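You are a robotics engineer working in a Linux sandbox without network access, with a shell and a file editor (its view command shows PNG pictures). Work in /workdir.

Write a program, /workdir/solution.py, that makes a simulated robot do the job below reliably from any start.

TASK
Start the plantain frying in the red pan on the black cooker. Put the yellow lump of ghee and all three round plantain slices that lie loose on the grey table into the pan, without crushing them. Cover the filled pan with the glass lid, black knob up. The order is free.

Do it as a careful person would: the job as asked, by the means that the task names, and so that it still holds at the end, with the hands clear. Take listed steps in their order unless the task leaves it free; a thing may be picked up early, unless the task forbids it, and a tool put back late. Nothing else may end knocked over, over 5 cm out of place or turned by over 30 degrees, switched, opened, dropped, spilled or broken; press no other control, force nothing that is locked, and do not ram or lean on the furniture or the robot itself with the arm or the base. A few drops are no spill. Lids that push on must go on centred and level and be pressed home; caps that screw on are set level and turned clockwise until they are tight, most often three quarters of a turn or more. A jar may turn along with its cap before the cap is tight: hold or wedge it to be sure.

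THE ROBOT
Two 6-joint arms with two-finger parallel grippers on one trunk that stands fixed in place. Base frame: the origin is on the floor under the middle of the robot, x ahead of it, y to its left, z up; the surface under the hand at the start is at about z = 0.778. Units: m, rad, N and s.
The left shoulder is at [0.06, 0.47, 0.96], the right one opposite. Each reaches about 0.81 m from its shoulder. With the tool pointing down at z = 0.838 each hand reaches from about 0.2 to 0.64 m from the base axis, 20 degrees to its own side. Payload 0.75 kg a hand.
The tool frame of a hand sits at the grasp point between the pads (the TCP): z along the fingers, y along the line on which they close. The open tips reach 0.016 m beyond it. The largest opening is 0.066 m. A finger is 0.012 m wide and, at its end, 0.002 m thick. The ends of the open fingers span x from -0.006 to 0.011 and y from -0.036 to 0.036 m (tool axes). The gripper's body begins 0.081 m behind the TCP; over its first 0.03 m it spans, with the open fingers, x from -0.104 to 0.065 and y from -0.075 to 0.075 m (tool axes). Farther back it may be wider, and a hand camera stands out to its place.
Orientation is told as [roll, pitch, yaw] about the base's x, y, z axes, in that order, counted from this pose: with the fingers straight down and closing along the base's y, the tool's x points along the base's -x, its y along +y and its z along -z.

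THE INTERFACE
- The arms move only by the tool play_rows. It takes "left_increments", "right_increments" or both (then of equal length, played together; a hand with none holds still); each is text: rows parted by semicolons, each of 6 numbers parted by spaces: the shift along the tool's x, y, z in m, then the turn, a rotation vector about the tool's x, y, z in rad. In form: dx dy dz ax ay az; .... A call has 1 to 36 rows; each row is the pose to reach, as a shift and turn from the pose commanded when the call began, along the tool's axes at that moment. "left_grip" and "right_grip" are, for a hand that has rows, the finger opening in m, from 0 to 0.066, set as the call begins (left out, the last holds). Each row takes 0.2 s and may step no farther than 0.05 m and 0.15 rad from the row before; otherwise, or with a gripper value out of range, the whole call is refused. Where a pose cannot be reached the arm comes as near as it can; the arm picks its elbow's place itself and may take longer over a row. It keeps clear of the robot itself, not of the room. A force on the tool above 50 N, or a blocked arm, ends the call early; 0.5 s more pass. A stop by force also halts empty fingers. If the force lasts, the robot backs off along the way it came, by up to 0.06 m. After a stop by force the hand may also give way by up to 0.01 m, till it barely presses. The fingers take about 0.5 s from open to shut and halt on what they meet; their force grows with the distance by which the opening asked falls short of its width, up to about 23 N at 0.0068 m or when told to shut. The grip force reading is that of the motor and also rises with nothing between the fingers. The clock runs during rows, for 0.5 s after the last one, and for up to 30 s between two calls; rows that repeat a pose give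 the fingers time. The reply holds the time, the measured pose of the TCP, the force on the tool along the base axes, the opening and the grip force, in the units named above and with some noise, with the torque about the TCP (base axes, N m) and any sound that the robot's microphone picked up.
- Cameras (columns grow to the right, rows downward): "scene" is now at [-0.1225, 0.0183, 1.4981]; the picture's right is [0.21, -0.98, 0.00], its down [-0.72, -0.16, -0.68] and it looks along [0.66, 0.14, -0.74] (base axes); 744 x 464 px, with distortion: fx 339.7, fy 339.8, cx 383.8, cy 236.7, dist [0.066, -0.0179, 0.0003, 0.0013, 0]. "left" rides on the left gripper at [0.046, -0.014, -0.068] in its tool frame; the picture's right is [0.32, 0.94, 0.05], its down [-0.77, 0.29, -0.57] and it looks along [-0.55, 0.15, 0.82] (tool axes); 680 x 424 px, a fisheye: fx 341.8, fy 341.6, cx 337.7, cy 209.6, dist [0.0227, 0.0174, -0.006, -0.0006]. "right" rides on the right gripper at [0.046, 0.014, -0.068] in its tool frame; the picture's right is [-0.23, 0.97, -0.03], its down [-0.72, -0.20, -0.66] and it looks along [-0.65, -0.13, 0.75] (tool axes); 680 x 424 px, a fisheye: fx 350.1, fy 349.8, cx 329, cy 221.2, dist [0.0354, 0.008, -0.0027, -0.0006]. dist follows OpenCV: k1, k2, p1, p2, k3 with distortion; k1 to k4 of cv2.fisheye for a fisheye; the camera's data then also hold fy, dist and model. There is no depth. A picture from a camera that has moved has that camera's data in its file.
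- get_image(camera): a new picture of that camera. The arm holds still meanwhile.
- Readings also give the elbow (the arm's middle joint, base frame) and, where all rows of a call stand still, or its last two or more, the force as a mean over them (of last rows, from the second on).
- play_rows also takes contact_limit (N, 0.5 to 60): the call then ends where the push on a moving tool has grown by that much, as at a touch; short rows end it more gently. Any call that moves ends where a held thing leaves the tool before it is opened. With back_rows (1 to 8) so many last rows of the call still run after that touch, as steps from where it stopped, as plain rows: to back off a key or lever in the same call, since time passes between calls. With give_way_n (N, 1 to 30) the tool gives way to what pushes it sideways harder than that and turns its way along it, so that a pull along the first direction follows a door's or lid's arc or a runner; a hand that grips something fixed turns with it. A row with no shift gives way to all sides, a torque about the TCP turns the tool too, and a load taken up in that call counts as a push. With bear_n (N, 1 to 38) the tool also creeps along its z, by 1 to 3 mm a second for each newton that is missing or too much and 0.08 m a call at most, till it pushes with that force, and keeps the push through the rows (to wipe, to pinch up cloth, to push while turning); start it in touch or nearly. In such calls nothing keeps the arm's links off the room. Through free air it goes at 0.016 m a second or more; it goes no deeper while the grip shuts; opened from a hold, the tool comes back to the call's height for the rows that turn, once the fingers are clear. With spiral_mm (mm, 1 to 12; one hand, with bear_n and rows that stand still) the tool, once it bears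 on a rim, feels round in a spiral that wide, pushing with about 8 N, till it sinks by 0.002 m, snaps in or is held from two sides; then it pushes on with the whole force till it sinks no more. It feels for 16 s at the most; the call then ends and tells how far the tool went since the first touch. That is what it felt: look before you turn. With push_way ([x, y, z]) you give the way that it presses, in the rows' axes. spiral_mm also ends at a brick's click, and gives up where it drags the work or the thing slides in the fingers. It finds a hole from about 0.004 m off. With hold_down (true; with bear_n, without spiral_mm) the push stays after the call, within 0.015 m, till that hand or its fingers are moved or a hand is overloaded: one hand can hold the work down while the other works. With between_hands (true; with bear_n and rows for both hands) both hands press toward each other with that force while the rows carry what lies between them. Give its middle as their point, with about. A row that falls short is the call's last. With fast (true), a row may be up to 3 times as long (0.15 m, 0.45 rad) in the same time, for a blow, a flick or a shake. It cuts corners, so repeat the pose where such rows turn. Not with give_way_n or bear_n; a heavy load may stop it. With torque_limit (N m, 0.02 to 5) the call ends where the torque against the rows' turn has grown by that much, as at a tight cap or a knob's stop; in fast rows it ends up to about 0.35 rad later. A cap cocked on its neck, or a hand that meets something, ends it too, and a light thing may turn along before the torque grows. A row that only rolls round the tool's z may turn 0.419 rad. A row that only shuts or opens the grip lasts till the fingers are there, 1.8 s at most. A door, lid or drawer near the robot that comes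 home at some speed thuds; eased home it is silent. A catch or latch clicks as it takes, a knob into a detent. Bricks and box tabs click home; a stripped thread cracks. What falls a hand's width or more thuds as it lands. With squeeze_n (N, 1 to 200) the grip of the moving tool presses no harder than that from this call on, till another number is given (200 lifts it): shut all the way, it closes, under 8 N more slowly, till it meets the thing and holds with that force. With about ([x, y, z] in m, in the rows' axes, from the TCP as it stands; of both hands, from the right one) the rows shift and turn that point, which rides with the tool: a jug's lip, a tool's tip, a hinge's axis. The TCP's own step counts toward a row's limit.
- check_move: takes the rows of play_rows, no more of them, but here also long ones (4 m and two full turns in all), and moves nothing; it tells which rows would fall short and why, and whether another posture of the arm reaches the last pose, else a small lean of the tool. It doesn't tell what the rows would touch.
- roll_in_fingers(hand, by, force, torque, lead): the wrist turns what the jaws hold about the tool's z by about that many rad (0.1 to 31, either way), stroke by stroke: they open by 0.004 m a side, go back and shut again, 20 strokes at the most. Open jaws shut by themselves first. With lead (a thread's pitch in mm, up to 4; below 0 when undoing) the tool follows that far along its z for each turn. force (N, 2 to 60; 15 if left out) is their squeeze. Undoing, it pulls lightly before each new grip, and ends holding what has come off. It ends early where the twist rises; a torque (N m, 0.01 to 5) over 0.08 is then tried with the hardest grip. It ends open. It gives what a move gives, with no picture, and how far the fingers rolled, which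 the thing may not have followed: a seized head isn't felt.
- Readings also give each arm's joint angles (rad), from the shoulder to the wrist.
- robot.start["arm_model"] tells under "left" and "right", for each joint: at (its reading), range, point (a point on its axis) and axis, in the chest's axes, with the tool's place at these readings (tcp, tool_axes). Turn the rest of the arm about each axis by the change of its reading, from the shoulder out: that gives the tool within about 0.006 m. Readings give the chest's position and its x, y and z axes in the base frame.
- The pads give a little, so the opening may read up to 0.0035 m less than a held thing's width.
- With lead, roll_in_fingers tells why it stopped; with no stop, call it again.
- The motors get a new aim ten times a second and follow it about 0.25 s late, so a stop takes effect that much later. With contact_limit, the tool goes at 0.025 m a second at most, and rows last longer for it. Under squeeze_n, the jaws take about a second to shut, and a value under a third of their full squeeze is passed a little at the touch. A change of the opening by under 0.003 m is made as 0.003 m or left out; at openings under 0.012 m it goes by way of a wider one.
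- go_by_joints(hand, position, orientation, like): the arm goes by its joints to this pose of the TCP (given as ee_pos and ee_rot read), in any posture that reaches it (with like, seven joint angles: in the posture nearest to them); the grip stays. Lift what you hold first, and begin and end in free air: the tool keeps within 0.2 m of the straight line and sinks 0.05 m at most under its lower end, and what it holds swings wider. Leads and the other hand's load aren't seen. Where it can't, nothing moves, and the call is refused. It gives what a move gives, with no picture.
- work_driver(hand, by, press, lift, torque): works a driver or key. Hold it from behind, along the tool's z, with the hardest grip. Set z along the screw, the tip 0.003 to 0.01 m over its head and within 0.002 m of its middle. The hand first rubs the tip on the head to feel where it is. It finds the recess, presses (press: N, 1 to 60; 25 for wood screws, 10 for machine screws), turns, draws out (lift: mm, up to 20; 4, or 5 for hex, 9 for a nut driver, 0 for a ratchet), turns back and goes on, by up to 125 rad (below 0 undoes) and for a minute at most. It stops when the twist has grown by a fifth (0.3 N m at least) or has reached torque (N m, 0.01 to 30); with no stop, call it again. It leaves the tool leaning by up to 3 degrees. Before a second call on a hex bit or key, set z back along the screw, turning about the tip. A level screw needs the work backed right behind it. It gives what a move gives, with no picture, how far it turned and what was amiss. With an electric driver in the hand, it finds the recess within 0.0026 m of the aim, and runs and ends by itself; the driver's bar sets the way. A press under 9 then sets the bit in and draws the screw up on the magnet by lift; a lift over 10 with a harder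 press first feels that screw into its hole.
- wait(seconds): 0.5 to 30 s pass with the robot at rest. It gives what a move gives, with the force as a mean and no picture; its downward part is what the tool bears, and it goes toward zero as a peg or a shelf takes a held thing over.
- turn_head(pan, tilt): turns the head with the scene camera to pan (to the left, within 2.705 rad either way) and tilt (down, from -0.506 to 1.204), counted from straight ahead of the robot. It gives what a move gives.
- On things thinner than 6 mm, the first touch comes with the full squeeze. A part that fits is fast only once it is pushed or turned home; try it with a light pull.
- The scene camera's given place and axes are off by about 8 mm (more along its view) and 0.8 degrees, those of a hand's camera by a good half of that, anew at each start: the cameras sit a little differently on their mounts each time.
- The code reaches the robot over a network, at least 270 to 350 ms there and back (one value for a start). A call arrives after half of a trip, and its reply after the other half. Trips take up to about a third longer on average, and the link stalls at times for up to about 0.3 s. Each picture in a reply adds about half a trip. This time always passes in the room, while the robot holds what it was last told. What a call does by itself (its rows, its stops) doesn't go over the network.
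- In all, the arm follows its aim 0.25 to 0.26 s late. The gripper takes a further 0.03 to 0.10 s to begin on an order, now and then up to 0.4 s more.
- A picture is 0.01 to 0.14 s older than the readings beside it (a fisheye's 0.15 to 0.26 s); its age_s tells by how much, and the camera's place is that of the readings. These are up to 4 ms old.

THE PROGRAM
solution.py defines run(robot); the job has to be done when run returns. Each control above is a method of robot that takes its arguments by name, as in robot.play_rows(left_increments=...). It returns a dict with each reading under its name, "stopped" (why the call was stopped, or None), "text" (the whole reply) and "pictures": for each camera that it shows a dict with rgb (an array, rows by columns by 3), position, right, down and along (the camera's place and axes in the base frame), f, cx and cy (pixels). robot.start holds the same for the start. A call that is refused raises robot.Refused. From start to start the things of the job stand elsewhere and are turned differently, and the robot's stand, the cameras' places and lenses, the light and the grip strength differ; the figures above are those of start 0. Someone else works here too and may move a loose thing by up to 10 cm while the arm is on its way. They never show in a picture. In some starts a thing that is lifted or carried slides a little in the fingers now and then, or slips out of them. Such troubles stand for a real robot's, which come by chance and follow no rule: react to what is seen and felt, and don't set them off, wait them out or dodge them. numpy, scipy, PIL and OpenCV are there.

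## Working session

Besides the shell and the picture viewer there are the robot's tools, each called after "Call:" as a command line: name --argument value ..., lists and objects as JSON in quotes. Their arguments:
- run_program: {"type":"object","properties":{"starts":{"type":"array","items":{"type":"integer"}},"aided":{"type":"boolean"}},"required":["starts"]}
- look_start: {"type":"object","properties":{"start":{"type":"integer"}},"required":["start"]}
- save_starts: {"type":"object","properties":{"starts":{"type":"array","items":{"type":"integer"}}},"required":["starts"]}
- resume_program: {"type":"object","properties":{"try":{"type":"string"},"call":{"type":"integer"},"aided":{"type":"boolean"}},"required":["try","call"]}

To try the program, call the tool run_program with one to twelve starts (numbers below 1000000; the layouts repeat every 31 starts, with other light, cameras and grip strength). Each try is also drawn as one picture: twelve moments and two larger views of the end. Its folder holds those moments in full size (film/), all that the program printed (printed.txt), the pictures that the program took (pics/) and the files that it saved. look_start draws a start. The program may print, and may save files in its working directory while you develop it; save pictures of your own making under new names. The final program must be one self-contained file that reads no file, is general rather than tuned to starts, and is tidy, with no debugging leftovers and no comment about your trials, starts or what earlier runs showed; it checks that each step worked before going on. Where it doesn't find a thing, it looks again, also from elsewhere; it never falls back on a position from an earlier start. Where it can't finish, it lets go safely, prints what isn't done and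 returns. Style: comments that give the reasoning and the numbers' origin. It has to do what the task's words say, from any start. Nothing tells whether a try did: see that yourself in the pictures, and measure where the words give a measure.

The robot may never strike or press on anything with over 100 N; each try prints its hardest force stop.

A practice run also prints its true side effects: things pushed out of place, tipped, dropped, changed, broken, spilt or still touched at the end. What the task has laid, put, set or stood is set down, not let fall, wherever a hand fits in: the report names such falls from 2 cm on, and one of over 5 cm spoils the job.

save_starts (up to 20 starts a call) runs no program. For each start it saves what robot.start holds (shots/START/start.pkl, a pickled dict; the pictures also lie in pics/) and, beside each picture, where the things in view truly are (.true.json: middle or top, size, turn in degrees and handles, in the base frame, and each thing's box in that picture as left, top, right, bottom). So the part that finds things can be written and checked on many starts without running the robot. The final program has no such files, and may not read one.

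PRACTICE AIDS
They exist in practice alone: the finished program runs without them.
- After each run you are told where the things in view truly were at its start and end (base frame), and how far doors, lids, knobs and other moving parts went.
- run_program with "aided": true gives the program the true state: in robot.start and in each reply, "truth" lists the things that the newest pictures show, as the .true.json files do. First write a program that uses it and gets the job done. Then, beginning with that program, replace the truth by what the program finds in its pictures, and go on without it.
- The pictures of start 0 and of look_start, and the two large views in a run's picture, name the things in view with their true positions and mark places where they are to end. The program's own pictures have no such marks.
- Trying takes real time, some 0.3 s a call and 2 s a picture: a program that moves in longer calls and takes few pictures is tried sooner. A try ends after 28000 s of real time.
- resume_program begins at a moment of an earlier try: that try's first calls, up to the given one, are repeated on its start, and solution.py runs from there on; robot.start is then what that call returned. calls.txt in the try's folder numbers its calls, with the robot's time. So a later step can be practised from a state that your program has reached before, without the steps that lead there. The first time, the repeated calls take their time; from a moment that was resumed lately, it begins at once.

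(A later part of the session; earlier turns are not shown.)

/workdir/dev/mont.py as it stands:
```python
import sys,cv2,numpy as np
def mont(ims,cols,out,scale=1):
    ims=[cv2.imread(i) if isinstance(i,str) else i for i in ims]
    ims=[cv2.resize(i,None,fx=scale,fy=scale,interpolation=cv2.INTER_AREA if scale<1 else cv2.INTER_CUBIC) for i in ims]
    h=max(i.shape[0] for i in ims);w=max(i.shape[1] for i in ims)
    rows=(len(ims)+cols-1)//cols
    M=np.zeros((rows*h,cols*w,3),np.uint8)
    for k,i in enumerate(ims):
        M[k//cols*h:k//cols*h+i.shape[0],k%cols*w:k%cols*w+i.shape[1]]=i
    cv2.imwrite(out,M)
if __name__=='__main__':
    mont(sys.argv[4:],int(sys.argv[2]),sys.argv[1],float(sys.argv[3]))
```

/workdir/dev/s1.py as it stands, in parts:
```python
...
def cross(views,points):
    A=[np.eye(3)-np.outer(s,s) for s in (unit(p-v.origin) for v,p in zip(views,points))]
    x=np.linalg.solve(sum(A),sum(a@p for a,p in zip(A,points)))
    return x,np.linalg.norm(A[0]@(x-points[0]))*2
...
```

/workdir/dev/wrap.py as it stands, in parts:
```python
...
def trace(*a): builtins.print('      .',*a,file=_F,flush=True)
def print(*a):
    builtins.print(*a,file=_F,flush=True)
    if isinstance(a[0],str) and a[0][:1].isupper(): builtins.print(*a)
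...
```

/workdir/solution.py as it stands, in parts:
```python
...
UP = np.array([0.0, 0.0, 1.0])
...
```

View /workdir/dev/m2.png

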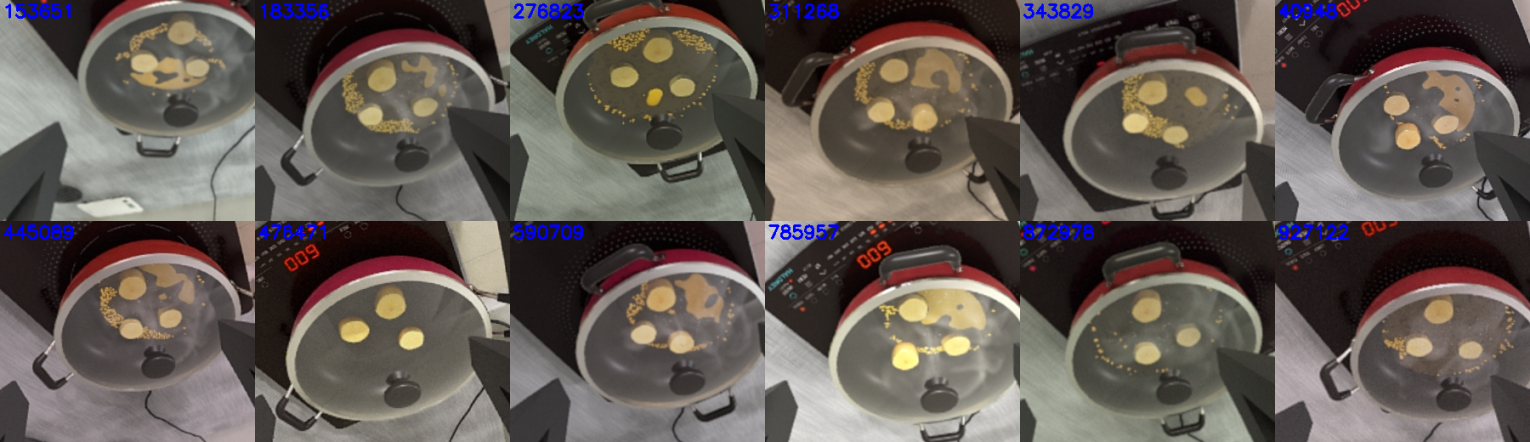

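View /workdir/dev/m1.png

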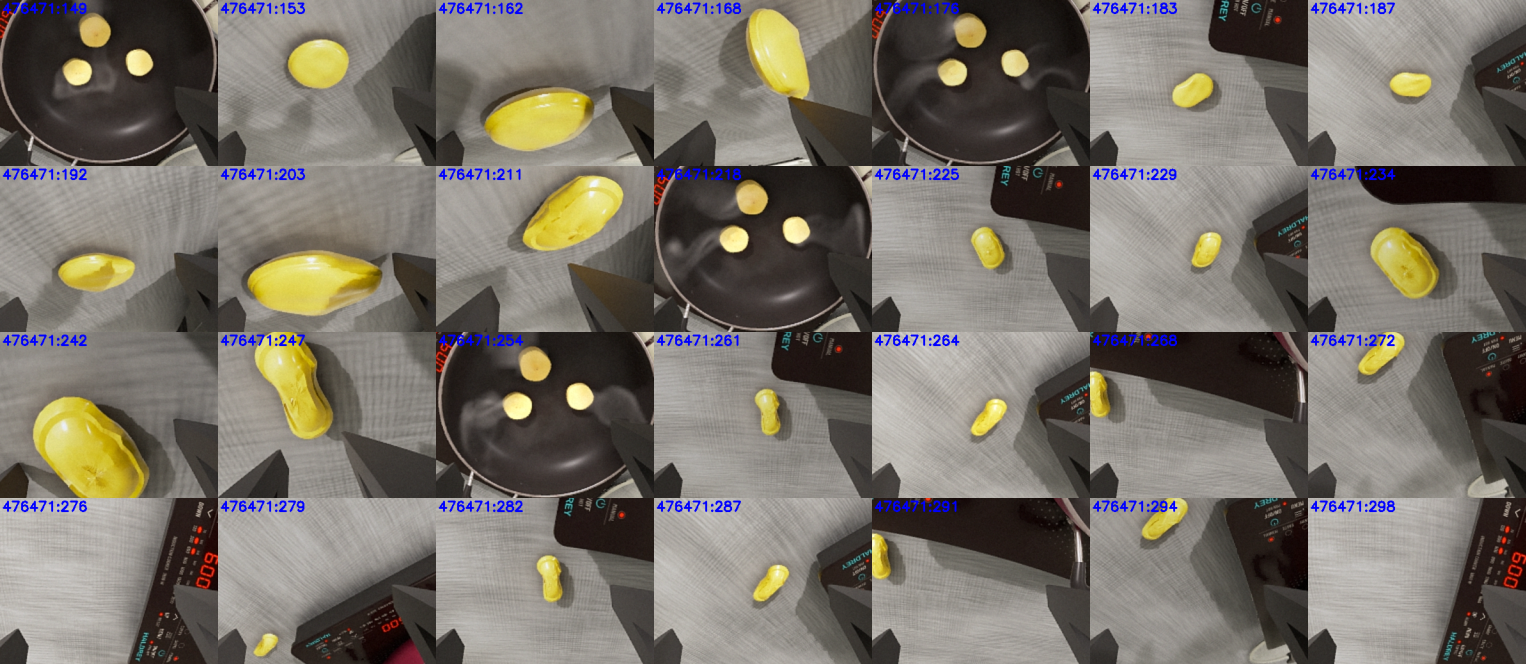

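```bash
cd /workdir; cat dev/exp2.py; sed -n 148,172p runs/058_start476471/calls.txt | tr '\n' ';'; echo; grep -A14 "ghee True" runs/057_start524864/trace.txt | tail -1 >/dev/null; awk '/ghee True/{f=1} f{print; n++} n>34{exit}' runs/057_start524864/trace.txt | tail -17 | cut -c1-200
```

```text
import numpy as np,cv2
from scipy.spatial.transform import Rotation
DOWN=np.diag([-1.,1,-1]);UP=np.array([0,0,1.]);SH=np.array([.06,-.47,.96])
W=0.0315;PLAN=[('swing',.03,6),('swing',.03,6)]
def run(robot):
    def show(tag,r):
        print(tag,r['right_gripper_width'],r['right_grasp_force'],r['right_ee_pos'],r['right_ee_rot'],bool(r['stopped']))
    for f in (1.8,3.2,4.5,4.5):
        r=robot.play_rows(right_increments='0 0 0 0 0 0',right_grip=W,squeeze_n=f);show("grip",r)
        if r["right_gripper_width"]<W+.002: break
    for kind,h,n in PLAN:
        A=Rotation.from_euler('xyz',r['right_ee_rot']).as_matrix()@DOWN;p=np.array(r['right_ee_pos'])
        side=np.cross(p-.2*A[:,2]-SH,UP);side/=np.linalg.norm(side)
        if kind=='swing':
            v=side*h/np.hypot(*(p-SH)[:2]);w=np.r_[(SH+cv2.Rodrigues(v)[0]@(p-SH)-p)@A,v@A]
        elif kind=='side': w=np.r_[h*side@A,0,0,0]
        else: w=np.r_[h*UP@A,0,0,0]
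        r=robot.play_rows(right_increments=';'.join(' '.join('%.5f'%x for x in w*(.5-.5*np.cos(t))) for t in np.linspace(0,np.pi,n+1)[1:]));show(kind,r);robot.get_image(camera='right')
148 243.2 s get_image;149 247.4 s play_rows;150 248.6 s go_by_joints;151 248.9 s get_image;152 253.1 s play_rows;153 254.2 s play_rows;154 254.6 s get_image;155 256.4 s play_rows;156 259.3 s play_rows;157 260.5 s play_rows;158 260.9 s get_image;159 262.7 s play_rows;160 265.1 s play_rows;161 267.3 s play_rows;162 267.7 s get_image;163 269.8 s play_rows;164 271.2 s play_rows;165 272.4 s play_rows;166 273.4 s play_rows;167 274.6 s play_rows;168 275.7 s play_rows;169 276.8 s play_rows;170 277.9 s play_rows;171 279.4 s play_rows;172 279.8 s get_image;
  [pic 34 call 143 right]
  holds: share 1.00 opening 0.0335
      . 218.3 r 6 cmd [ 0.6887 -0.1071  0.9663] err [ -2.   -1.7 -49.5] [-1.9  3.7 -0. ] b -4.6 w 0.0335 0.3 q [0.379, 1.007, 0.0, 0.723, 0.897, 0.728, -1.351] None
      . 220.1 r 4 cmd [ 0.6867 -0.1081  1.0217] err [ -0.3  -0.1 -13.6] [-0.8  1.1  0.3] b 2.4 w 0.0335 0.6 q [0.377, 0.972, 0.0, 0.499, 0.744, 0.895, -1.119] None
  easiest cost 3.38 room 0.0135
  lay at [-0.0381 -0.022   0.    ] swing 0.00 lean 0.20 tilt 0.69
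      . 224.3 r 17 cmd [0.4132 0.009  1.0069] err [ 0.6 -1.8 -7.8] [-0.6  0.4  0.3] b 2.1 w 0.0335 0.7 q [0.939, 0.812, 0.0, 0.52, -0.019, 1.59, 0.007] None
  [pic 35 call 147 scene]
  rim scene 98 [-0. -0.  0.] 0.1178
  [pic 36 call 148 right]
  holds: share 1.00 opening 0.0335
      . 227.4 r 5 cmd [0.413  0.0088 0.9206] err [ -1.3  -2.7 -29.9] [-2.6  1.9  0. ] b -4.3 w 0.0335 1.2 q [0.941, 0.81, 0.0, 0.881, -0.021, 1.271, 0.016] None
      . 228.4 r 1 cmd [0.4147 0.0122 0.9144] err [ -1.3  -3.8 -24.5] [-2.2  1.6 -0. ] b -2.3 w 0.0335 0.5 q [0.941, 0.81, 0.0, 0.887, -0.021, 1.25, 0.016] None
      . 229.5 r 1 cmd [0.4146 0.0133 0.9088] err [ -0.7  -2.8 -18.8] [-1.7  1.1  0. ] b -1.3 w 0.0335 0.5 q [0.942, 0.81, 0.0, 0.887, -0.021, 1.239, 0.016] None
      . 230.5 r 1 cmd [0.4139 0.0122 0.9032] err [ -1.2  -2.9 -13.5] [-1.4  0.9  0. ] b 1.0 w 0.0335 0.6 q [0.942, 0.81, 0.0, 0.888, -0.021, 1.246, 0.016] None
      . 231.6 r 1 cmd [0.4145 0.0123 0.8978] err [-1.1 -2.  -7.7] [-0.9  0.7  0.1] b 1.7 w 0.0335 0.4 q [0.942, 0.81, 0.0, 0.887, -0.021, 1.241, 0.016] None
      . 232.6 r 1 cmd [0.4143 0.0114 0.8921] err [-0.5 -0.  -3.2] [-0.2  0.2  0. ] b 2.7 w 0.0335 0.4 q [0.942, 0.813, 0.0, 0.888, -0.017, 1.236, 0.016] None
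```

```bash
cd /workdir; cmp solution.py dev/final_058.py && echo same; sed -n 114,142p runs/058_start476471/calls.txt | sed 's/ s play_rows//' | tr '\n' ';'; echo; awk '/ghee True/{f=1} f{print; n++} n>19{exit}' runs/057_start524864/trace.txt | tail -15 | cut -c1-150
```

```text
same
114 187.2;115 188.7;116 189.8;117 190.9;118 192.0;119 193.8;120 196.1;121 197.7;122 199.0;123 201.2;124 201.7 s get_image;125 205.5;126 207.8;127 208.2 s get_image;128 210.3;129 211.6;130 212.7;131 213.8;132 214.9;133 216.1;134 217.7;135 218.1 s get_image;136 221.8;137 223.2;138 224.7;139 226.8;140 228.7;141 229.1 s get_image;142 233.0;
      . 203.9 r 1 cmd [ 0.6714 -0.114   0.8034] err [-1.4 -2.7 -8.4] [-0.4  0.5  0.1] b 2.8 w 0.066 0.1 q [0.377, 1.182, 0.0, 0.717, 0.892, 0.737, -1.
      . 205.0 r 1 cmd [ 0.6714 -0.114   0.8004] err [-1.8 -2.5 -6.6] [-0.6  0.7  0.1] b 3.5 w 0.066 0.1 q [0.377, 1.183, 0.0, 0.717, 0.894, 0.737, -1.
      . 206.0 r 1 cmd [ 0.6714 -0.114   0.7974] err [-1.8 -2.6 -4. ] [-0.5  0.8  0.1] b 5.3 w 0.066 0.0 q [0.377, 1.183, 0.0, 0.717, 0.895, 0.735, -1.
  touch at [-0.0002 -0.0004  0.0004] b 5.3
      . 207.4 r 2 cmd [ 0.6754 -0.1124  0.8172] err [ -4.7  -4.1 -23. ] [-1.  2.  0.] b -0.6 w 0.066 0.0 q [0.377, 1.183, 0.0, 0.717, 0.899, 0.731, -1
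  eased [ 0.001  -0.0005  0.0011] b -0.6
  [pic 32 call 138 right]
  holds: share 1.00 opening 0.0660
      . 211.2 r 1 cmd [ 0.6754 -0.1124  0.8172] err [ -4.3  -4.  -23.1] [-0.9  1.8  0. ] b -1.3 w 0.0335 0.6 q [0.377, 1.185, 0.0, 0.717, 0.902, 0.73,
  gripped [ 0.0015 -0.0003  0.001 ] opening 0.0335 b -1.3
  [pic 33 call 140 right]
      . 213.7 r 6 cmd [ 0.6804 -0.1104  0.847 ] err [ -7.8  -4.3 -42.7] [-1.8  3.3 -0.1] b -5.3 w 0.0335 0.8 q [0.379, 1.168, 0.0, 0.721, 0.897, 0.726
      . 215.7 r 6 cmd [ 0.6842 -0.1089  0.8768] err [ -7.5  -4.  -47.5] [-1.8  3.9 -0.1] b -5.5 w 0.0335 0.5 q [0.379, 1.131, 0.0, 0.723, 0.895, 0.728
  [pic 34 call 143 right]
  holds: share 1.00 opening 0.0335
```

```bash
cd /workdir; cat > dev/exp6.py <<'E'
import numpy as np,cv2
from scipy.spatial.transform import Rotation
DOWN=np.diag([-1.,1,-1]);UP=np.array([0,0,1.]);SH=np.array([.06,-.47,.96])
def run(robot):
    r=robot.start
    def show(tag,r):
        print(tag,r['right_gripper_width'],r['right_grasp_force'],r['right_ee_pos'],r['right_ee_rot'],bool(r['stopped']))
    show('start',r)
    for kind,h,n in PLAN:
        if kind=='pic': robot.get_image(camera='right');continue
        if kind=='grip':
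            r=robot.play_rows(right_increments='0 0 0 0 0 0',right_grip=h,squeeze_n=n);show("grip",r);continue
        if kind=='wait':
            r=robot.wait(seconds=h);show("wait",r);continue
        A=Rotation.from_euler('xyz',r['right_ee_rot']).as_matrix()@DOWN;p=np.array(r['right_ee_pos'])
        side=np.cross(p-.2*A[:,2]-SH,UP);side/=np.linalg.norm(side)
        if kind=='swing':
            v=side*h/np.hypot(*(p-SH)[:2]);w=np.r_[(SH+cv2.Rodrigues(v)[0]@(p-SH)-p)@A,v@A]
        elif kind=='roll': w=np.r_[0,0,0,h*np.cross(A[:,1],UP)@A]
        else: w=np.r_[h*UP@A,0,0,0]
        r=robot.play_rows(right_increments=';'.join(' '.join('%.5f'%x for x in w*(.5-.5*np.cos(t))) for t in np.linspace(0,np.pi,n+1)[1:]));show(kind,r)
P=('pic',0,0)
E
(cat dev/exp6.py; echo "PLAN=[('grip',.0315,1.8),P,('swing',.03,6),P,('swing',.03,6),P,('swing',.03,6),P]") > solution.py
```

```text
(no output)
```

Call:
resume_program --try "058_start476471" --call 135 --aided true

```text
start 476471: the program ran to its end; ended at 231 s after 8 calls; force stops 0; side effects: ghee is still touched; picture: runs/059_start476471/film.png
truly, at the start (base frame, m): ghee lump middle [0.637, -0.2, 0.797]; red kadai pan middle [0.383, -0.04, 0.894], turned 4.0 degrees; plantain slice middle [0.638, -0.279, 0.794]; plantain slice middle [0.616, -0.351, 0.795]; plantain slice middle [0.694, -0.237, 0.794]; glass pan lid middle [0.497, 0.324, 0.819], turned 77.0 degrees; lock key middle [0.313, -0.199, 0.848], slid to -0.0 (shut 0.0, open 0.001); timer key middle [0.338, -0.198, 0.848], slid to -0.0 (shut 0.0, open 0.001); down key middle [0.361, -0.198, 0.848], slid to -0.0 (shut 0.0, open 0.001); up key middle [0.475, -0.197, 0.848], slid to -0.0 (shut 0.0, open 0.001); menu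 key middle [0.499, -0.197, 0.848], slid to -0.0 (shut 0.0, open 0.001); induction cooker middle [0.412, -0.042, 0.819], turned 1.0 degrees; power key middle [0.525, -0.197, 0.848], slid to -0.0 (shut 0.0, open 0.001)
truly, at the end (base frame, m): ghee lump middle [0.636, -0.192, 0.824]; red kadai pan middle [0.383, -0.04, 0.894], turned 4.0 degrees; plantain slice middle [0.416, -0.064, 0.858]; plantain slice middle [0.359, -0.079, 0.859]; plantain slice middle [0.358, -0.006, 0.858]; glass pan lid middle [0.497, 0.324, 0.819], turned 77.0 degrees; power key middle [0.525, -0.197, 0.848], slid to -0.0 (shut 0.0, open 0.001); lid middle [0.858, -0.315, 0.882], turned -89.0 degrees; ghee jar middle [0.858, -0.315, 0.837], turned -89.0 degrees; spoon rest middle [0.638, -0.479, 0.802], turned 176.0 degrees; induction cooker middle [0.412, -0.042, 0.819], turned 1.0 degrees; cashew bowl middle [0.815, -0.435, 0.809], turned -110.0 degrees; timer key middle [0.338, -0.198, 0.848], slid to -0.0 (shut 0.0, open 0.001); lock key middle [0.313, -0.199, 0.848], slid to -0.0 (shut 0.0, open 0.001); yellow spoon middle [0.984, -0.134, 0.795], turned 82.0 degrees; lid middle [0.992, -0.301, 0.858], turned -50.0 degrees
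truly, parts that move: lock key slides from 0 (shut) to 1 (open) mm: -0 at the start, -0 to -0 on the way, -0 at the end; timer key slides from 0 (shut) to 1 (open) mm: -0 at the start, -0 to -0 on the way, -0 at the end; down key slides from 0 (shut) to 1 (open) mm: -0 at the start, -0 to -0 on the way, -0 at the end; up key slides from 0 (shut) to 1 (open) mm: -0 at the start, -0 to -0 on the way, -0 at the end; menu key slides from 0 (shut) to 1 (open) mm: -0 at the start, -0 to -0 on the way, -0 at the end; power key slides from 0 (shut) to 1 (open) mm: -0 at the start, -0 to -0 on the way, -0 at the end; socket switch turns from -8 (shut) to 8 (open) degrees: 8 at the start, 8 to 8 on the way, 8 at the end
start 0.0658 0.1 [0.646, -0.2079, 0.8148] [0.01, -0.799, 1.389] False
grip 0.0353 1.7 [0.6471, -0.2089, 0.8146] [0.004, -0.798, 1.389] False
swing 0.03 0.1 [0.6493, -0.2085, 0.8292] [-0.016, -0.803, 1.403] True
swing 0.0297 0.1 [0.6506, -0.2083, 0.8377] [-0.033, -0.806, 1.419] False
swing 0.03 0.1 [0.6558, -0.2073, 0.8669] [-0.1, -0.824, 1.464] False
```

```bash
cd /workdir; cp dev/final_058.py solution.py; python - <<'E'
import glob,cv2,sys
sys.path.insert(0,'dev')
from mont import mont
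fs=sorted(glob.glob('runs/059_start476471/pics/*right.png'));print(fs)
mont([cv2.imread(f)[20:290,170:510] for f in fs[-5:]],5,'dev/m1.png',.92)
E
```

```text
['runs/059_start476471/pics/164_right.png', 'runs/059_start476471/pics/167_right.png', 'runs/059_start476471/pics/169_right.png', 'runs/059_start476471/pics/171_right.png', 'runs/059_start476471/pics/173_right.png']
```

View /workdir/dev/m1.png

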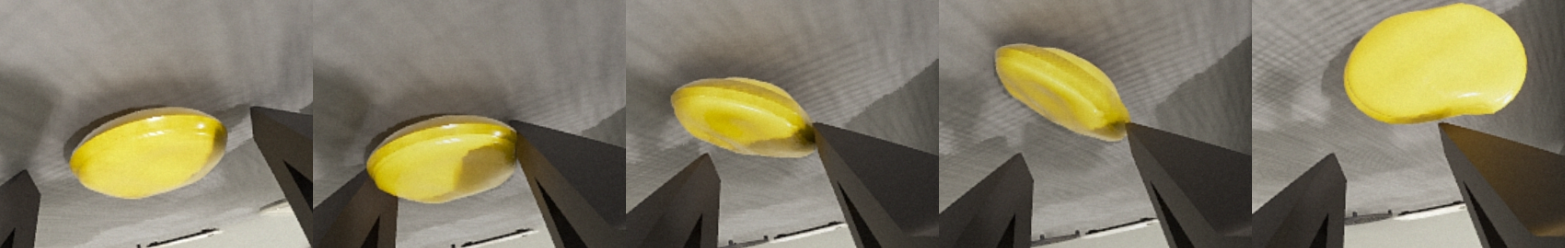

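```bash
cd /workdir; cat > dev/last.py <<'E'
import glob,cv2,sys
sys.path.insert(0,'/workdir/dev')
from mont import mont
n=int(sys.argv[1]);ims=[]
for r in sys.argv[2:]:
    for f in sorted(glob.glob('/workdir/runs/%s_start*/pics/*right.png'%r))[-n:]:
        im=cv2.imread(f)[20:290,170:510].copy();cv2.putText(im,r,(3,20),0,.7,(255,0,0),2);ims.append(im)
mont(ims,6,'/workdir/dev/m1.png',.72)
E
(cat dev/exp6.py; echo "PLAN=[('swing',-.016,2),('grip',.0315,6),P,('swing',.046,6),('swing',.03,6),P]") > solution.py
```

```text
(no output)
```

Call:
resume_program --try "058_start476471" --call 135 --aided true

```text
start 476471: the program ran to its end; ended at 229 s after 6 calls; force stops 0; side effects: ghee is still touched; picture: runs/060_start476471/film.png
truly, at the start (base frame, m): ghee lump middle [0.637, -0.2, 0.797]; red kadai pan middle [0.383, -0.04, 0.894], turned 4.0 degrees; plantain slice middle [0.638, -0.279, 0.794]; plantain slice middle [0.616, -0.351, 0.795]; plantain slice middle [0.694, -0.237, 0.794]; glass pan lid middle [0.497, 0.324, 0.819], turned 77.0 degrees; lock key middle [0.313, -0.199, 0.848], slid to -0.0 (shut 0.0, open 0.001); timer key middle [0.338, -0.198, 0.848], slid to -0.0 (shut 0.0, open 0.001); down key middle [0.361, -0.198, 0.848], slid to -0.0 (shut 0.0, open 0.001); up key middle [0.475, -0.197, 0.848], slid to -0.0 (shut 0.0, open 0.001); menu key middle [0.499, -0.197, 0.848], slid to -0.0 (shut 0.0, open 0.001); induction cooker middle [0.412, -0.042, 0.819], turned 1.0 degrees; power key middle [0.525, -0.197, 0.848], slid to -0.0 (shut 0.0, open 0.001)
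truly, at the end (base frame, m): ghee lump middle [0.652, -0.198, 0.844]; red kadai pan middle [0.383, -0.04, 0.894], turned 4.0 degrees; plantain slice middle [0.416, -0.064, 0.858]; plantain slice middle [0.359, -0.079, 0.859]; plantain slice middle [0.358, -0.006, 0.858]; glass pan lid middle [0.497, 0.324, 0.819], turned 77.0 degrees; power key middle [0.525, -0.197, 0.848], slid to -0.0 (shut 0.0, open 0.001); ghee jar middle [0.858, -0.315, 0.837], turned -89.0 degrees; lid middle [0.858, -0.315, 0.882], turned -89.0 degrees; spoon rest middle [0.638, -0.479, 0.802], turned 176.0 degrees; induction cooker middle [0.412, -0.042, 0.819], turned 1.0 degrees; cashew bowl middle [0.815, -0.435, 0.809], turned -110.0 degrees; timer key middle [0.338, -0.198, 0.848], slid to -0.0 (shut 0.0, open 0.001); lock key middle [0.313, -0.199, 0.848], slid to -0.0 (shut 0.0, open 0.001); yellow spoon middle [0.984, -0.134, 0.795], turned 82.0 degrees; lid middle [0.992, -0.301, 0.858], turned -50.0 degrees
truly, parts that move: lock key slides from 0 (shut) to 1 (open) mm: -0 at the start, -0 to -0 on the way, -0 at the end; timer key slides from 0 (shut) to 1 (open) mm: -0 at the start, -0 to -0 on the way, -0 at the end; down key slides from 0 (shut) to 1 (open) mm: -0 at the start, -0 to -0 on the way, -0 at the end; up key slides from 0 (shut) to 1 (open) mm: -0 at the start, -0 to -0 on the way, -0 at the end; menu key slides from 0 (shut) to 1 (open) mm: -0 at the start, -0 to -0 on the way, -0 at the end; power key slides from 0 (shut) to 1 (open) mm: -0 at the start, -0 to -0 on the way, -0 at the end
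start 0.0658 0.1 [0.646, -0.2079, 0.8148] [0.01, -0.799, 1.389] False
swing 0.0655 0.1 [0.6463, -0.2079, 0.8147] [0.012, -0.803, 1.384] False
grip 0.0305 0.8 [0.6472, -0.2094, 0.8148] [0.009, -0.799, 1.384] False
swing 0.0305 0.5 [0.6499, -0.209, 0.831] [-0.021, -0.806, 1.405] False
swing 0.0305 0.2 [0.6552, -0.2077, 0.8612] [-0.085, -0.82, 1.452] False
```

```bash
cd /workdir; (cat dev/exp6.py; echo "PLAN=[('grip',.0315,6),P,('swing',.03,6),('swing',.03,6),P]") > solution.py
```

```text
(no output)
```

Call:
resume_program --try "058_start476471" --call 135 --aided true

```text
start 476471: the program ran to its end; ended at 228 s after 5 calls; force stops 0; side effects: ghee is still touched; picture: runs/061_start476471/film.png
truly, at the start (base frame, m): ghee lump middle [0.637, -0.2, 0.797]; red kadai pan middle [0.383, -0.04, 0.894], turned 4.0 degrees; plantain slice middle [0.638, -0.279, 0.794]; plantain slice middle [0.616, -0.351, 0.795]; plantain slice middle [0.694, -0.237, 0.794]; glass pan lid middle [0.497, 0.324, 0.819], turned 77.0 degrees; lock key middle [0.313, -0.199, 0.848], slid to -0.0 (shut 0.0, open 0.001); timer key middle [0.338, -0.198, 0.848], slid to -0.0 (shut 0.0, open 0.001); down key middle [0.361, -0.198, 0.848], slid to -0.0 (shut 0.0, open 0.001); up key middle [0.475, -0.197, 0.848], slid to -0.0 (shut 0.0, open 0.001); menu key middle [0.499, -0.197, 0.848], slid to -0.0 (shut 0.0, open 0.001); induction cooker middle [0.412, -0.042, 0.819], turned 1.0 degrees; power key middle [0.525, -0.197, 0.848], slid to -0.0 (shut 0.0, open 0.001)
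truly, at the end (base frame, m): ghee lump middle [0.647, -0.2, 0.822]; red kadai pan middle [0.383, -0.04, 0.894], turned 4.0 degrees; plantain slice middle [0.416, -0.064, 0.858]; plantain slice middle [0.359, -0.079, 0.859]; plantain slice middle [0.358, -0.006, 0.858]; glass pan lid middle [0.497, 0.324, 0.819], turned 77.0 degrees; ghee jar middle [0.858, -0.315, 0.837], turned -89.0 degrees; lid middle [0.858, -0.315, 0.882], turned -89.0 degrees; spoon rest middle [0.638, -0.479, 0.802], turned 176.0 degrees; induction cooker middle [0.412, -0.042, 0.819], turned 1.0 degrees; cashew bowl middle [0.815, -0.435, 0.809], turned -110.0 degrees; timer key middle [0.338, -0.198, 0.848], slid to -0.0 (shut 0.0, open 0.001); lock key middle [0.313, -0.199, 0.848], slid to -0.0 (shut 0.0, open 0.001); yellow spoon middle [0.984, -0.134, 0.795], turned 82.0 degrees; sugar jar middle [0.992, -0.301, 0.825], turned -50.0 degrees; lid middle [0.992, -0.301, 0.858], turned -50.0 degrees
truly, parts that move: lock key slides from 0 (shut) to 1 (open) mm: -0 at the start, -0 to -0 on the way, -0 at the end; timer key slides from 0 (shut) to 1 (open) mm: -0 at the start, -0 to -0 on the way, -0 at the end; down key slides from 0 (shut) to 1 (open) mm: -0 at the start, -0 to -0 on the way, -0 at the end; up key slides from 0 (shut) to 1 (open) mm: -0 at the start, -0 to -0 on the way, -0 at the end; menu key slides from 0 (shut) to 1 (open) mm: -0 at the start, -0 to -0 on the way, -0 at the end; power key slides from 0 (shut) to 1 (open) mm: -0 at the start, -0 to -0 on the way, -0 at the end
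start 0.0658 0.1 [0.646, -0.2079, 0.8148] [0.01, -0.799, 1.389] False
grip 0.0319 1.7 [0.6471, -0.209, 0.8146] [0.004, -0.798, 1.389] False
swing 0.0314 0.1 [0.6491, -0.2087, 0.8297] [-0.016, -0.803, 1.403] True
swing 0.0314 0.4 [0.6509, -0.2082, 0.8392] [-0.037, -0.81, 1.417] False
```

```bash
cd /workdir; cp dev/final_058.py solution.py; python dev/last.py 3 060 061; python -c "
import cv2;im=cv2.imread('dev/m1.png');print(im.shape)"; python - <<'E'
import glob,cv2,sys
sys.path.insert(0,'/workdir/dev')
from mont import mont
ims=[]
for r in ('060','061'):
    for f in sorted(glob.glob('/workdir/runs/%s_start*/pics/*right.png'%r))[-2:]:
        im=cv2.imread(f)[90:270,200:440].copy();cv2.putText(im,r,(3,20),0,.7,(255,0,0),2);ims.append(im)
mont(ims,4,'/workdir/dev/m1.png',1.6)
E
```

```text
(194, 1470, 3)
```

View /workdir/dev/m1.png

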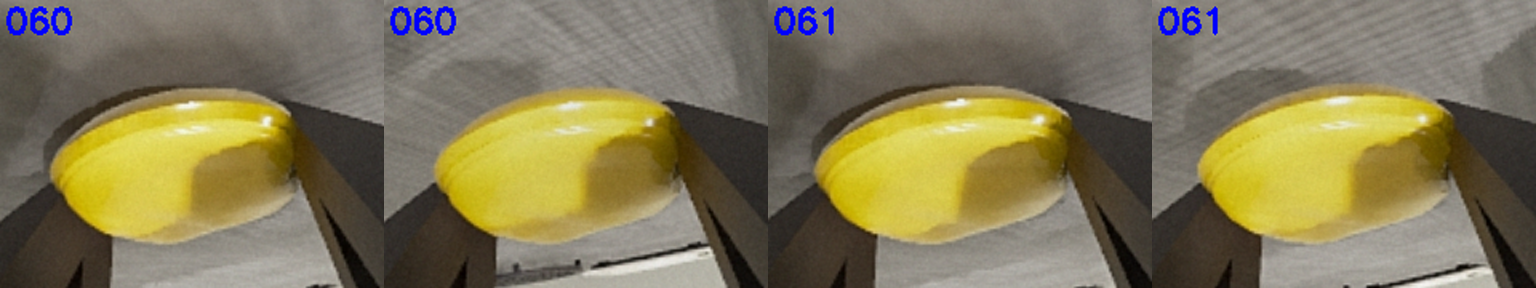

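```bash
cd /workdir; (cat dev/exp6.py; echo "PLAN=[('grip',.0315,1.8),('swing',.003,2),('grip',.0315,3.2),P,('swing',.03,6),('swing',.03,6),P]") > solution.py
```

```text
(no output)
```

Call:
resume_program --try "058_start476471" --call 135 --aided true

```text
start 476471: the program ran to its end; ended at 230 s after 7 calls; force stops 0; side effects: ghee is still touched; picture: runs/062_start476471/film.png
truly, at the start (base frame, m): ghee lump middle [0.637, -0.2, 0.797]; red kadai pan middle [0.383, -0.04, 0.894], turned 4.0 degrees; plantain slice middle [0.638, -0.279, 0.794]; plantain slice middle [0.616, -0.351, 0.795]; plantain slice middle [0.694, -0.237, 0.794]; glass pan lid middle [0.497, 0.324, 0.819], turned 77.0 degrees; lock key middle [0.313, -0.199, 0.848], slid to -0.0 (shut 0.0, open 0.001); timer key middle [0.338, -0.198, 0.848], slid to -0.0 (shut 0.0, open 0.001); down key middle [0.361, -0.198, 0.848], slid to -0.0 (shut 0.0, open 0.001); up key middle [0.475, -0.197, 0.848], slid to -0.0 (shut 0.0, open 0.001); menu key middle [0.499, -0.197, 0.848], slid to -0.0 (shut 0.0, open 0.001); induction cooker middle [0.412, -0.042, 0.819], turned 1.0 degrees; power key middle [0.525, -0.197, 0.848], slid to -0.0 (shut 0.0, open 0.001)
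truly, at the end (base frame, m): ghee lump middle [0.65, -0.199, 0.836]; red kadai pan middle [0.383, -0.04, 0.894], turned 4.0 degrees; plantain slice middle [0.416, -0.064, 0.858]; plantain slice middle [0.359, -0.079, 0.859]; plantain slice middle [0.358, -0.006, 0.858]; glass pan lid middle [0.497, 0.324, 0.819], turned 77.0 degrees; power key middle [0.525, -0.197, 0.848], slid to -0.0 (shut 0.0, open 0.001); ghee jar middle [0.858, -0.315, 0.837], turned -89.0 degrees; lid middle [0.858, -0.315, 0.882], turned -89.0 degrees; spoon rest middle [0.638, -0.479, 0.802], turned 176.0 degrees; induction cooker middle [0.412, -0.042, 0.819], turned 1.0 degrees; cashew bowl middle [0.815, -0.435, 0.809], turned -110.0 degrees; timer key middle [0.338, -0.198, 0.848], slid to -0.0 (shut 0.0, open 0.001); lock key middle [0.313, -0.199, 0.848], slid to -0.0 (shut 0.0, open 0.001); yellow spoon middle [0.984, -0.134, 0.795], turned 82.0 degrees; lid middle [0.992, -0.301, 0.858], turned -50.0 degrees
truly, parts that move: lock key slides from 0 (shut) to 1 (open) mm: -0 at the start, -0 to -0 on the way, -0 at the end; timer key slides from 0 (shut) to 1 (open) mm: -0 at the start, -0 to -0 on the way, -0 at the end; down key slides from 0 (shut) to 1 (open) mm: -0 at the start, -0 to -0 on the way, -0 at the end; up key slides from 0 (shut) to 1 (open) mm: -0 at the start, -0 to -0 on the way, -0 at the end; menu key slides from 0 (shut) to 1 (open) mm: -0 at the start, -0 to -0 on the way, -0 at the end; power key slides from 0 (shut) to 1 (open) mm: -0 at the start, -0 to -0 on the way, -0 at the end
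start 0.0658 0.1 [0.646, -0.2079, 0.8148] [0.01, -0.799, 1.389] False
grip 0.0353 1.7 [0.6471, -0.2089, 0.8146] [0.004, -0.798, 1.389] False
swing 0.035 1.2 [0.6468, -0.209, 0.8147] [0.011, -0.796, 1.384] False
grip 0.0302 1.0 [0.6462, -0.2089, 0.8145] [0.017, -0.796, 1.377] True
swing 0.03 0.8 [0.6489, -0.2084, 0.8259] [-0.005, -0.803, 1.394] False
swing 0.03 0.6 [0.6538, -0.2077, 0.8535] [-0.064, -0.817, 1.438] False
```

```bash
cd /workdir; cp dev/final_058.py solution.py; for r in 059 062; do tail -9 runs/${r}_start476471/calls.txt | sed 's/ s play_rows//' | tr '\n' ';'; echo; done; sed -n 24,112p runs/058_start476471/calls.txt | awk '{printf "%s%.1f ", ($4=="get_image"?"P":""), $2-t; t=$2}'; echo; python - <<'E'
import cv2,sys
sys.path.insert(0,'/workdir/dev')
from mont import mont
mont([cv2.imread(f)[120:230,230:420] for f in ('runs/058_start476471/pics/168_right.png','runs/059_start476471/pics/171_right.png')],2,'dev/m1.png',3)
E
```

```text
135 218.1 s get_image;136 221.8;137 222.2 s get_image;138 224.9;139 225.3 s get_image;140 227.6;141 228.0 s get_image;142 230.3;143 230.8 s get_image;
134 217.7;135 218.1 s get_image;136 221.8;137 223.2;138 224.9;139 225.3 s get_image;140 227.6;141 229.7;142 230.1 s get_image;
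40.4 P0.4 1.7 2.9 1.1 P0.4 3.2 2.1 P0.4 1.9 1.3 1.1 1.1 1.1 1.1 1.1 1.4 P0.4 3.8 2.1 P0.3 2.6 1.9 5.3 P0.4 P0.8 2.4 1.3 1.1 1.1 1.1 1.3 2.3 1.4 1.4 1.3 P0.3 3.7 2.1 P0.4 1.8 1.4 1.1 1.2 1.2 1.1 1.1 1.5 P0.4 3.4 2.2 2.1 P0.3 2.5 1.8 4.5 P0.4 P0.8 2.3 1.3 1.1 1.3 1.8 2.2 1.6 1.4 2.0 P0.4 4.0 2.5 P0.4 2.2 1.3 1.1 1.1 1.1 1.1 1.5 P0.3 3.6 1.6 1.3 2.1 2.2 P0.4 2.5 1.9 5.7 P0.4 
```

View /workdir/dev/m1.png

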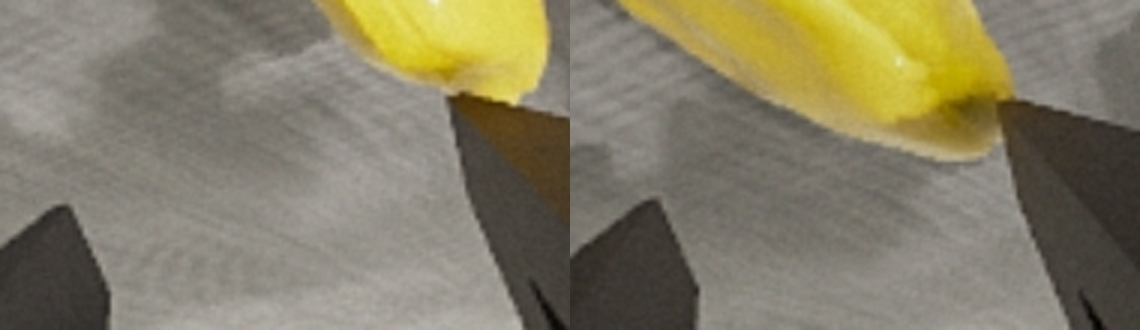

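```bash
cd /workdir; (cat dev/exp6.py; echo "PLAN=[('grip',.034,1.8),('swing',.003,2),('grip',.034,3.2),P,('swing',.03,6),('swing',.03,6),P]") > solution.py; grep -h -A16 "ghee True" runs/0{27,29,49,50,55,57}_start*/trace.txt | grep -E "ghee True" | awk '{printf "%.1f ",$2*1000}'
```

```text
42.9 41.6 36.6 31.9 43.2 42.6 41.3 41.7 41.3 42.3 42.8 50.9 44.4 42.7 41.1 42.5 41.8 42.7 46.3 48.5 42.3 50.2 49.2 51.9 52.2 48.6 50.1 48.3 46.0 55.6 42.4 42.5 42.3 42.7 51.3 45.2 46.4 42.3 42.4 38.6 44.7 
```

Call:
resume_program --try "058_start476471" --call 135 --aided true

```text
start 476471: the program ran to its end; ended at 230 s after 7 calls; force stops 0; side effects: none; picture: runs/063_start476471/film.png
truly, at the start (base frame, m): ghee lump middle [0.637, -0.2, 0.797]; red kadai pan middle [0.383, -0.04, 0.894], turned 4.0 degrees; plantain slice middle [0.638, -0.279, 0.794]; plantain slice middle [0.616, -0.351, 0.795]; plantain slice middle [0.694, -0.237, 0.794]; glass pan lid middle [0.497, 0.324, 0.819], turned 77.0 degrees; lock key middle [0.313, -0.199, 0.848], slid to -0.0 (shut 0.0, open 0.001); timer key middle [0.338, -0.198, 0.848], slid to -0.0 (shut 0.0, open 0.001); down key middle [0.361, -0.198, 0.848], slid to -0.0 (shut 0.0, open 0.001); up key middle [0.475, -0.197, 0.848], slid to -0.0 (shut 0.0, open 0.001); menu key middle [0.499, -0.197, 0.848], slid to -0.0 (shut 0.0, open 0.001); induction cooker middle [0.412, -0.042, 0.819], turned 1.0 degrees; power key middle [0.525, -0.197, 0.848], slid to -0.0 (shut 0.0, open 0.001)
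truly, at the end (base frame, m): ghee lump middle [0.642, -0.2, 0.798]; red kadai pan middle [0.383, -0.04, 0.894], turned 4.0 degrees; plantain slice middle [0.416, -0.064, 0.858]; plantain slice middle [0.359, -0.079, 0.859]; plantain slice middle [0.358, -0.006, 0.858]; glass pan lid middle [0.497, 0.324, 0.819], turned 77.0 degrees; power key middle [0.525, -0.197, 0.848], slid to -0.0 (shut 0.0, open 0.001); ghee jar middle [0.858, -0.315, 0.837], turned -89.0 degrees; lid middle [0.858, -0.315, 0.882], turned -89.0 degrees; spoon rest middle [0.638, -0.479, 0.802], turned 176.0 degrees; induction cooker middle [0.412, -0.042, 0.819], turned 1.0 degrees; cashew bowl middle [0.815, -0.435, 0.809], turned -110.0 degrees; timer key middle [0.338, -0.198, 0.848], slid to -0.0 (shut 0.0, open 0.001); lock key middle [0.313, -0.199, 0.848], slid to -0.0 (shut 0.0, open 0.001); yellow spoon middle [0.984, -0.134, 0.795], turned 82.0 degrees; lid middle [0.992, -0.301, 0.858], turned -50.0 degrees
truly, parts that move: lock key slides from 0 (shut) to 1 (open) mm: -0 at the start, -0 to -0 on the way, -0 at the end; timer key slides from 0 (shut) to 1 (open) mm: -0 at the start, -0 to -0 on the way, -0 at the end; down key slides from 0 (shut) to 1 (open) mm: -0 at the start, -0 to -0 on the way, -0 at the end; up key slides from 0 (shut) to 1 (open) mm: -0 at the start, -0 to -0 on the way, -0 at the end; menu key slides from 0 (shut) to 1 (open) mm: -0 at the start, -0 to -0 on the way, -0 at the end; power key slides from 0 (shut) to 1 (open) mm: -0 at the start, -0 to -0 on the way, -0 at the end
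start 0.0658 0.1 [0.646, -0.2079, 0.8148] [0.01, -0.799, 1.389] False
grip 0.0353 1.8 [0.6471, -0.2089, 0.8146] [0.004, -0.798, 1.389] False
swing 0.035 1.2 [0.6468, -0.209, 0.8147] [0.011, -0.796, 1.384] False
grip 0.0336 0.1 [0.6466, -0.2087, 0.815] [0.012, -0.798, 1.382] True
swing 0.0336 0.1 [0.6485, -0.2083, 0.8234] [-0.003, -0.803, 1.394] False
swing 0.0336 0.0 [0.6536, -0.2074, 0.8526] [-0.068, -0.817, 1.445] False
```

```bash
cd /workdir; cp dev/final_058.py solution.py; cat > dev/w8.py <<'E'
import glob,re,sys
for t in sorted(sum([glob.glob('/workdir/runs/%s_start*/trace.txt'%r) for r in sys.argv[1:]],[])):
    L=open(t).read().split('\n');o=[]
    for i,l in enumerate(L):
        if 'ghee True' not in l: continue
        plan=[x for x in L[:i] if 'plan swing' in x][-1].split()
        g=[];h=[]
        for x in L[i+1:]:
            if 'ghee ' in x or 'filling' in x: break
            if 'gripped [' in x: g.append('%.1f'%(1000*float(re.search(r'opening ([\d.]+)',x).group(1))))
            if 'holds' in x and g: h.append(x.split()[2]+'@%.1f'%(1000*float(x.split()[4])))
        if g: o.append('w%.0f l%s %s %s'%(1000*float(l.split()[1]),plan[4],'>'.join(g),'HELD' if len(h)>1 and float(h[1][:4])>.5 else 'miss'+(h[0][4:] if h else '')))
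    if o: print(t[14:-10].replace('start',''),' | '.join(o))
E
python dev/w8.py 027 029 038 043 049 050 055 057
```

```text
027_107 w32 l0.88 49.5>32.7>22.8 HELD
027_18 w43 l0.88 64.0>61.8>52.8>33.6 HELD
027_25 w43 l0.58 33.0 HELD
027_26 w41 l0.85 63.4>46.4>32.0 HELD
027_27 w42 l0.53 33.6 HELD
027_29 w41 l0.45 33.1 HELD
027_30 w42 l0.83 33.3 HELD
027_65 w43 l0.88 35.2 HELD
027_90 w44 l0.88 33.4 HELD
029_12 w43 l0.85 60.8>39.8 miss@36.1 | w41 l0.80 64.1>63.8>59.2>32.8 HELD
029_26 w42 l0.90 63.6>59.8>37.1 HELD
029_4 w42 l0.85 33.5 HELD
029_7 w43 l0.58 33.6 HELD
029_78 w48 l0.85 37.4 HELD
029_9 w42 l0.80 51.5>39.8 HELD
038_623844 w49 l0.53 30.7 HELD
043_328930 w39 l0.15 29.8 HELD
049_119099 w49 l0.85 34.3 HELD
050_201576 w49 l0.88 34.2 miss@34.2
050_391806 w48 l0.88 48.5>36.7 HELD
050_447005 w56 l0.85 37.7 HELD
050_564398 w42 l0.73 31.9 HELD
050_866414 w42 l0.85 31.3 HELD
050_911000 w43 l0.93 37.4 HELD
055_201576 w46 l0.88 39.0>33.9 miss@34.2 | w42 l0.83 30.0 HELD
055_911000 w42 l0.90 36.5>32.5 miss@32.5 | w39 l0.93 48.7>27.0 HELD
057_524864 w45 l0.88 33.5 HELD
```

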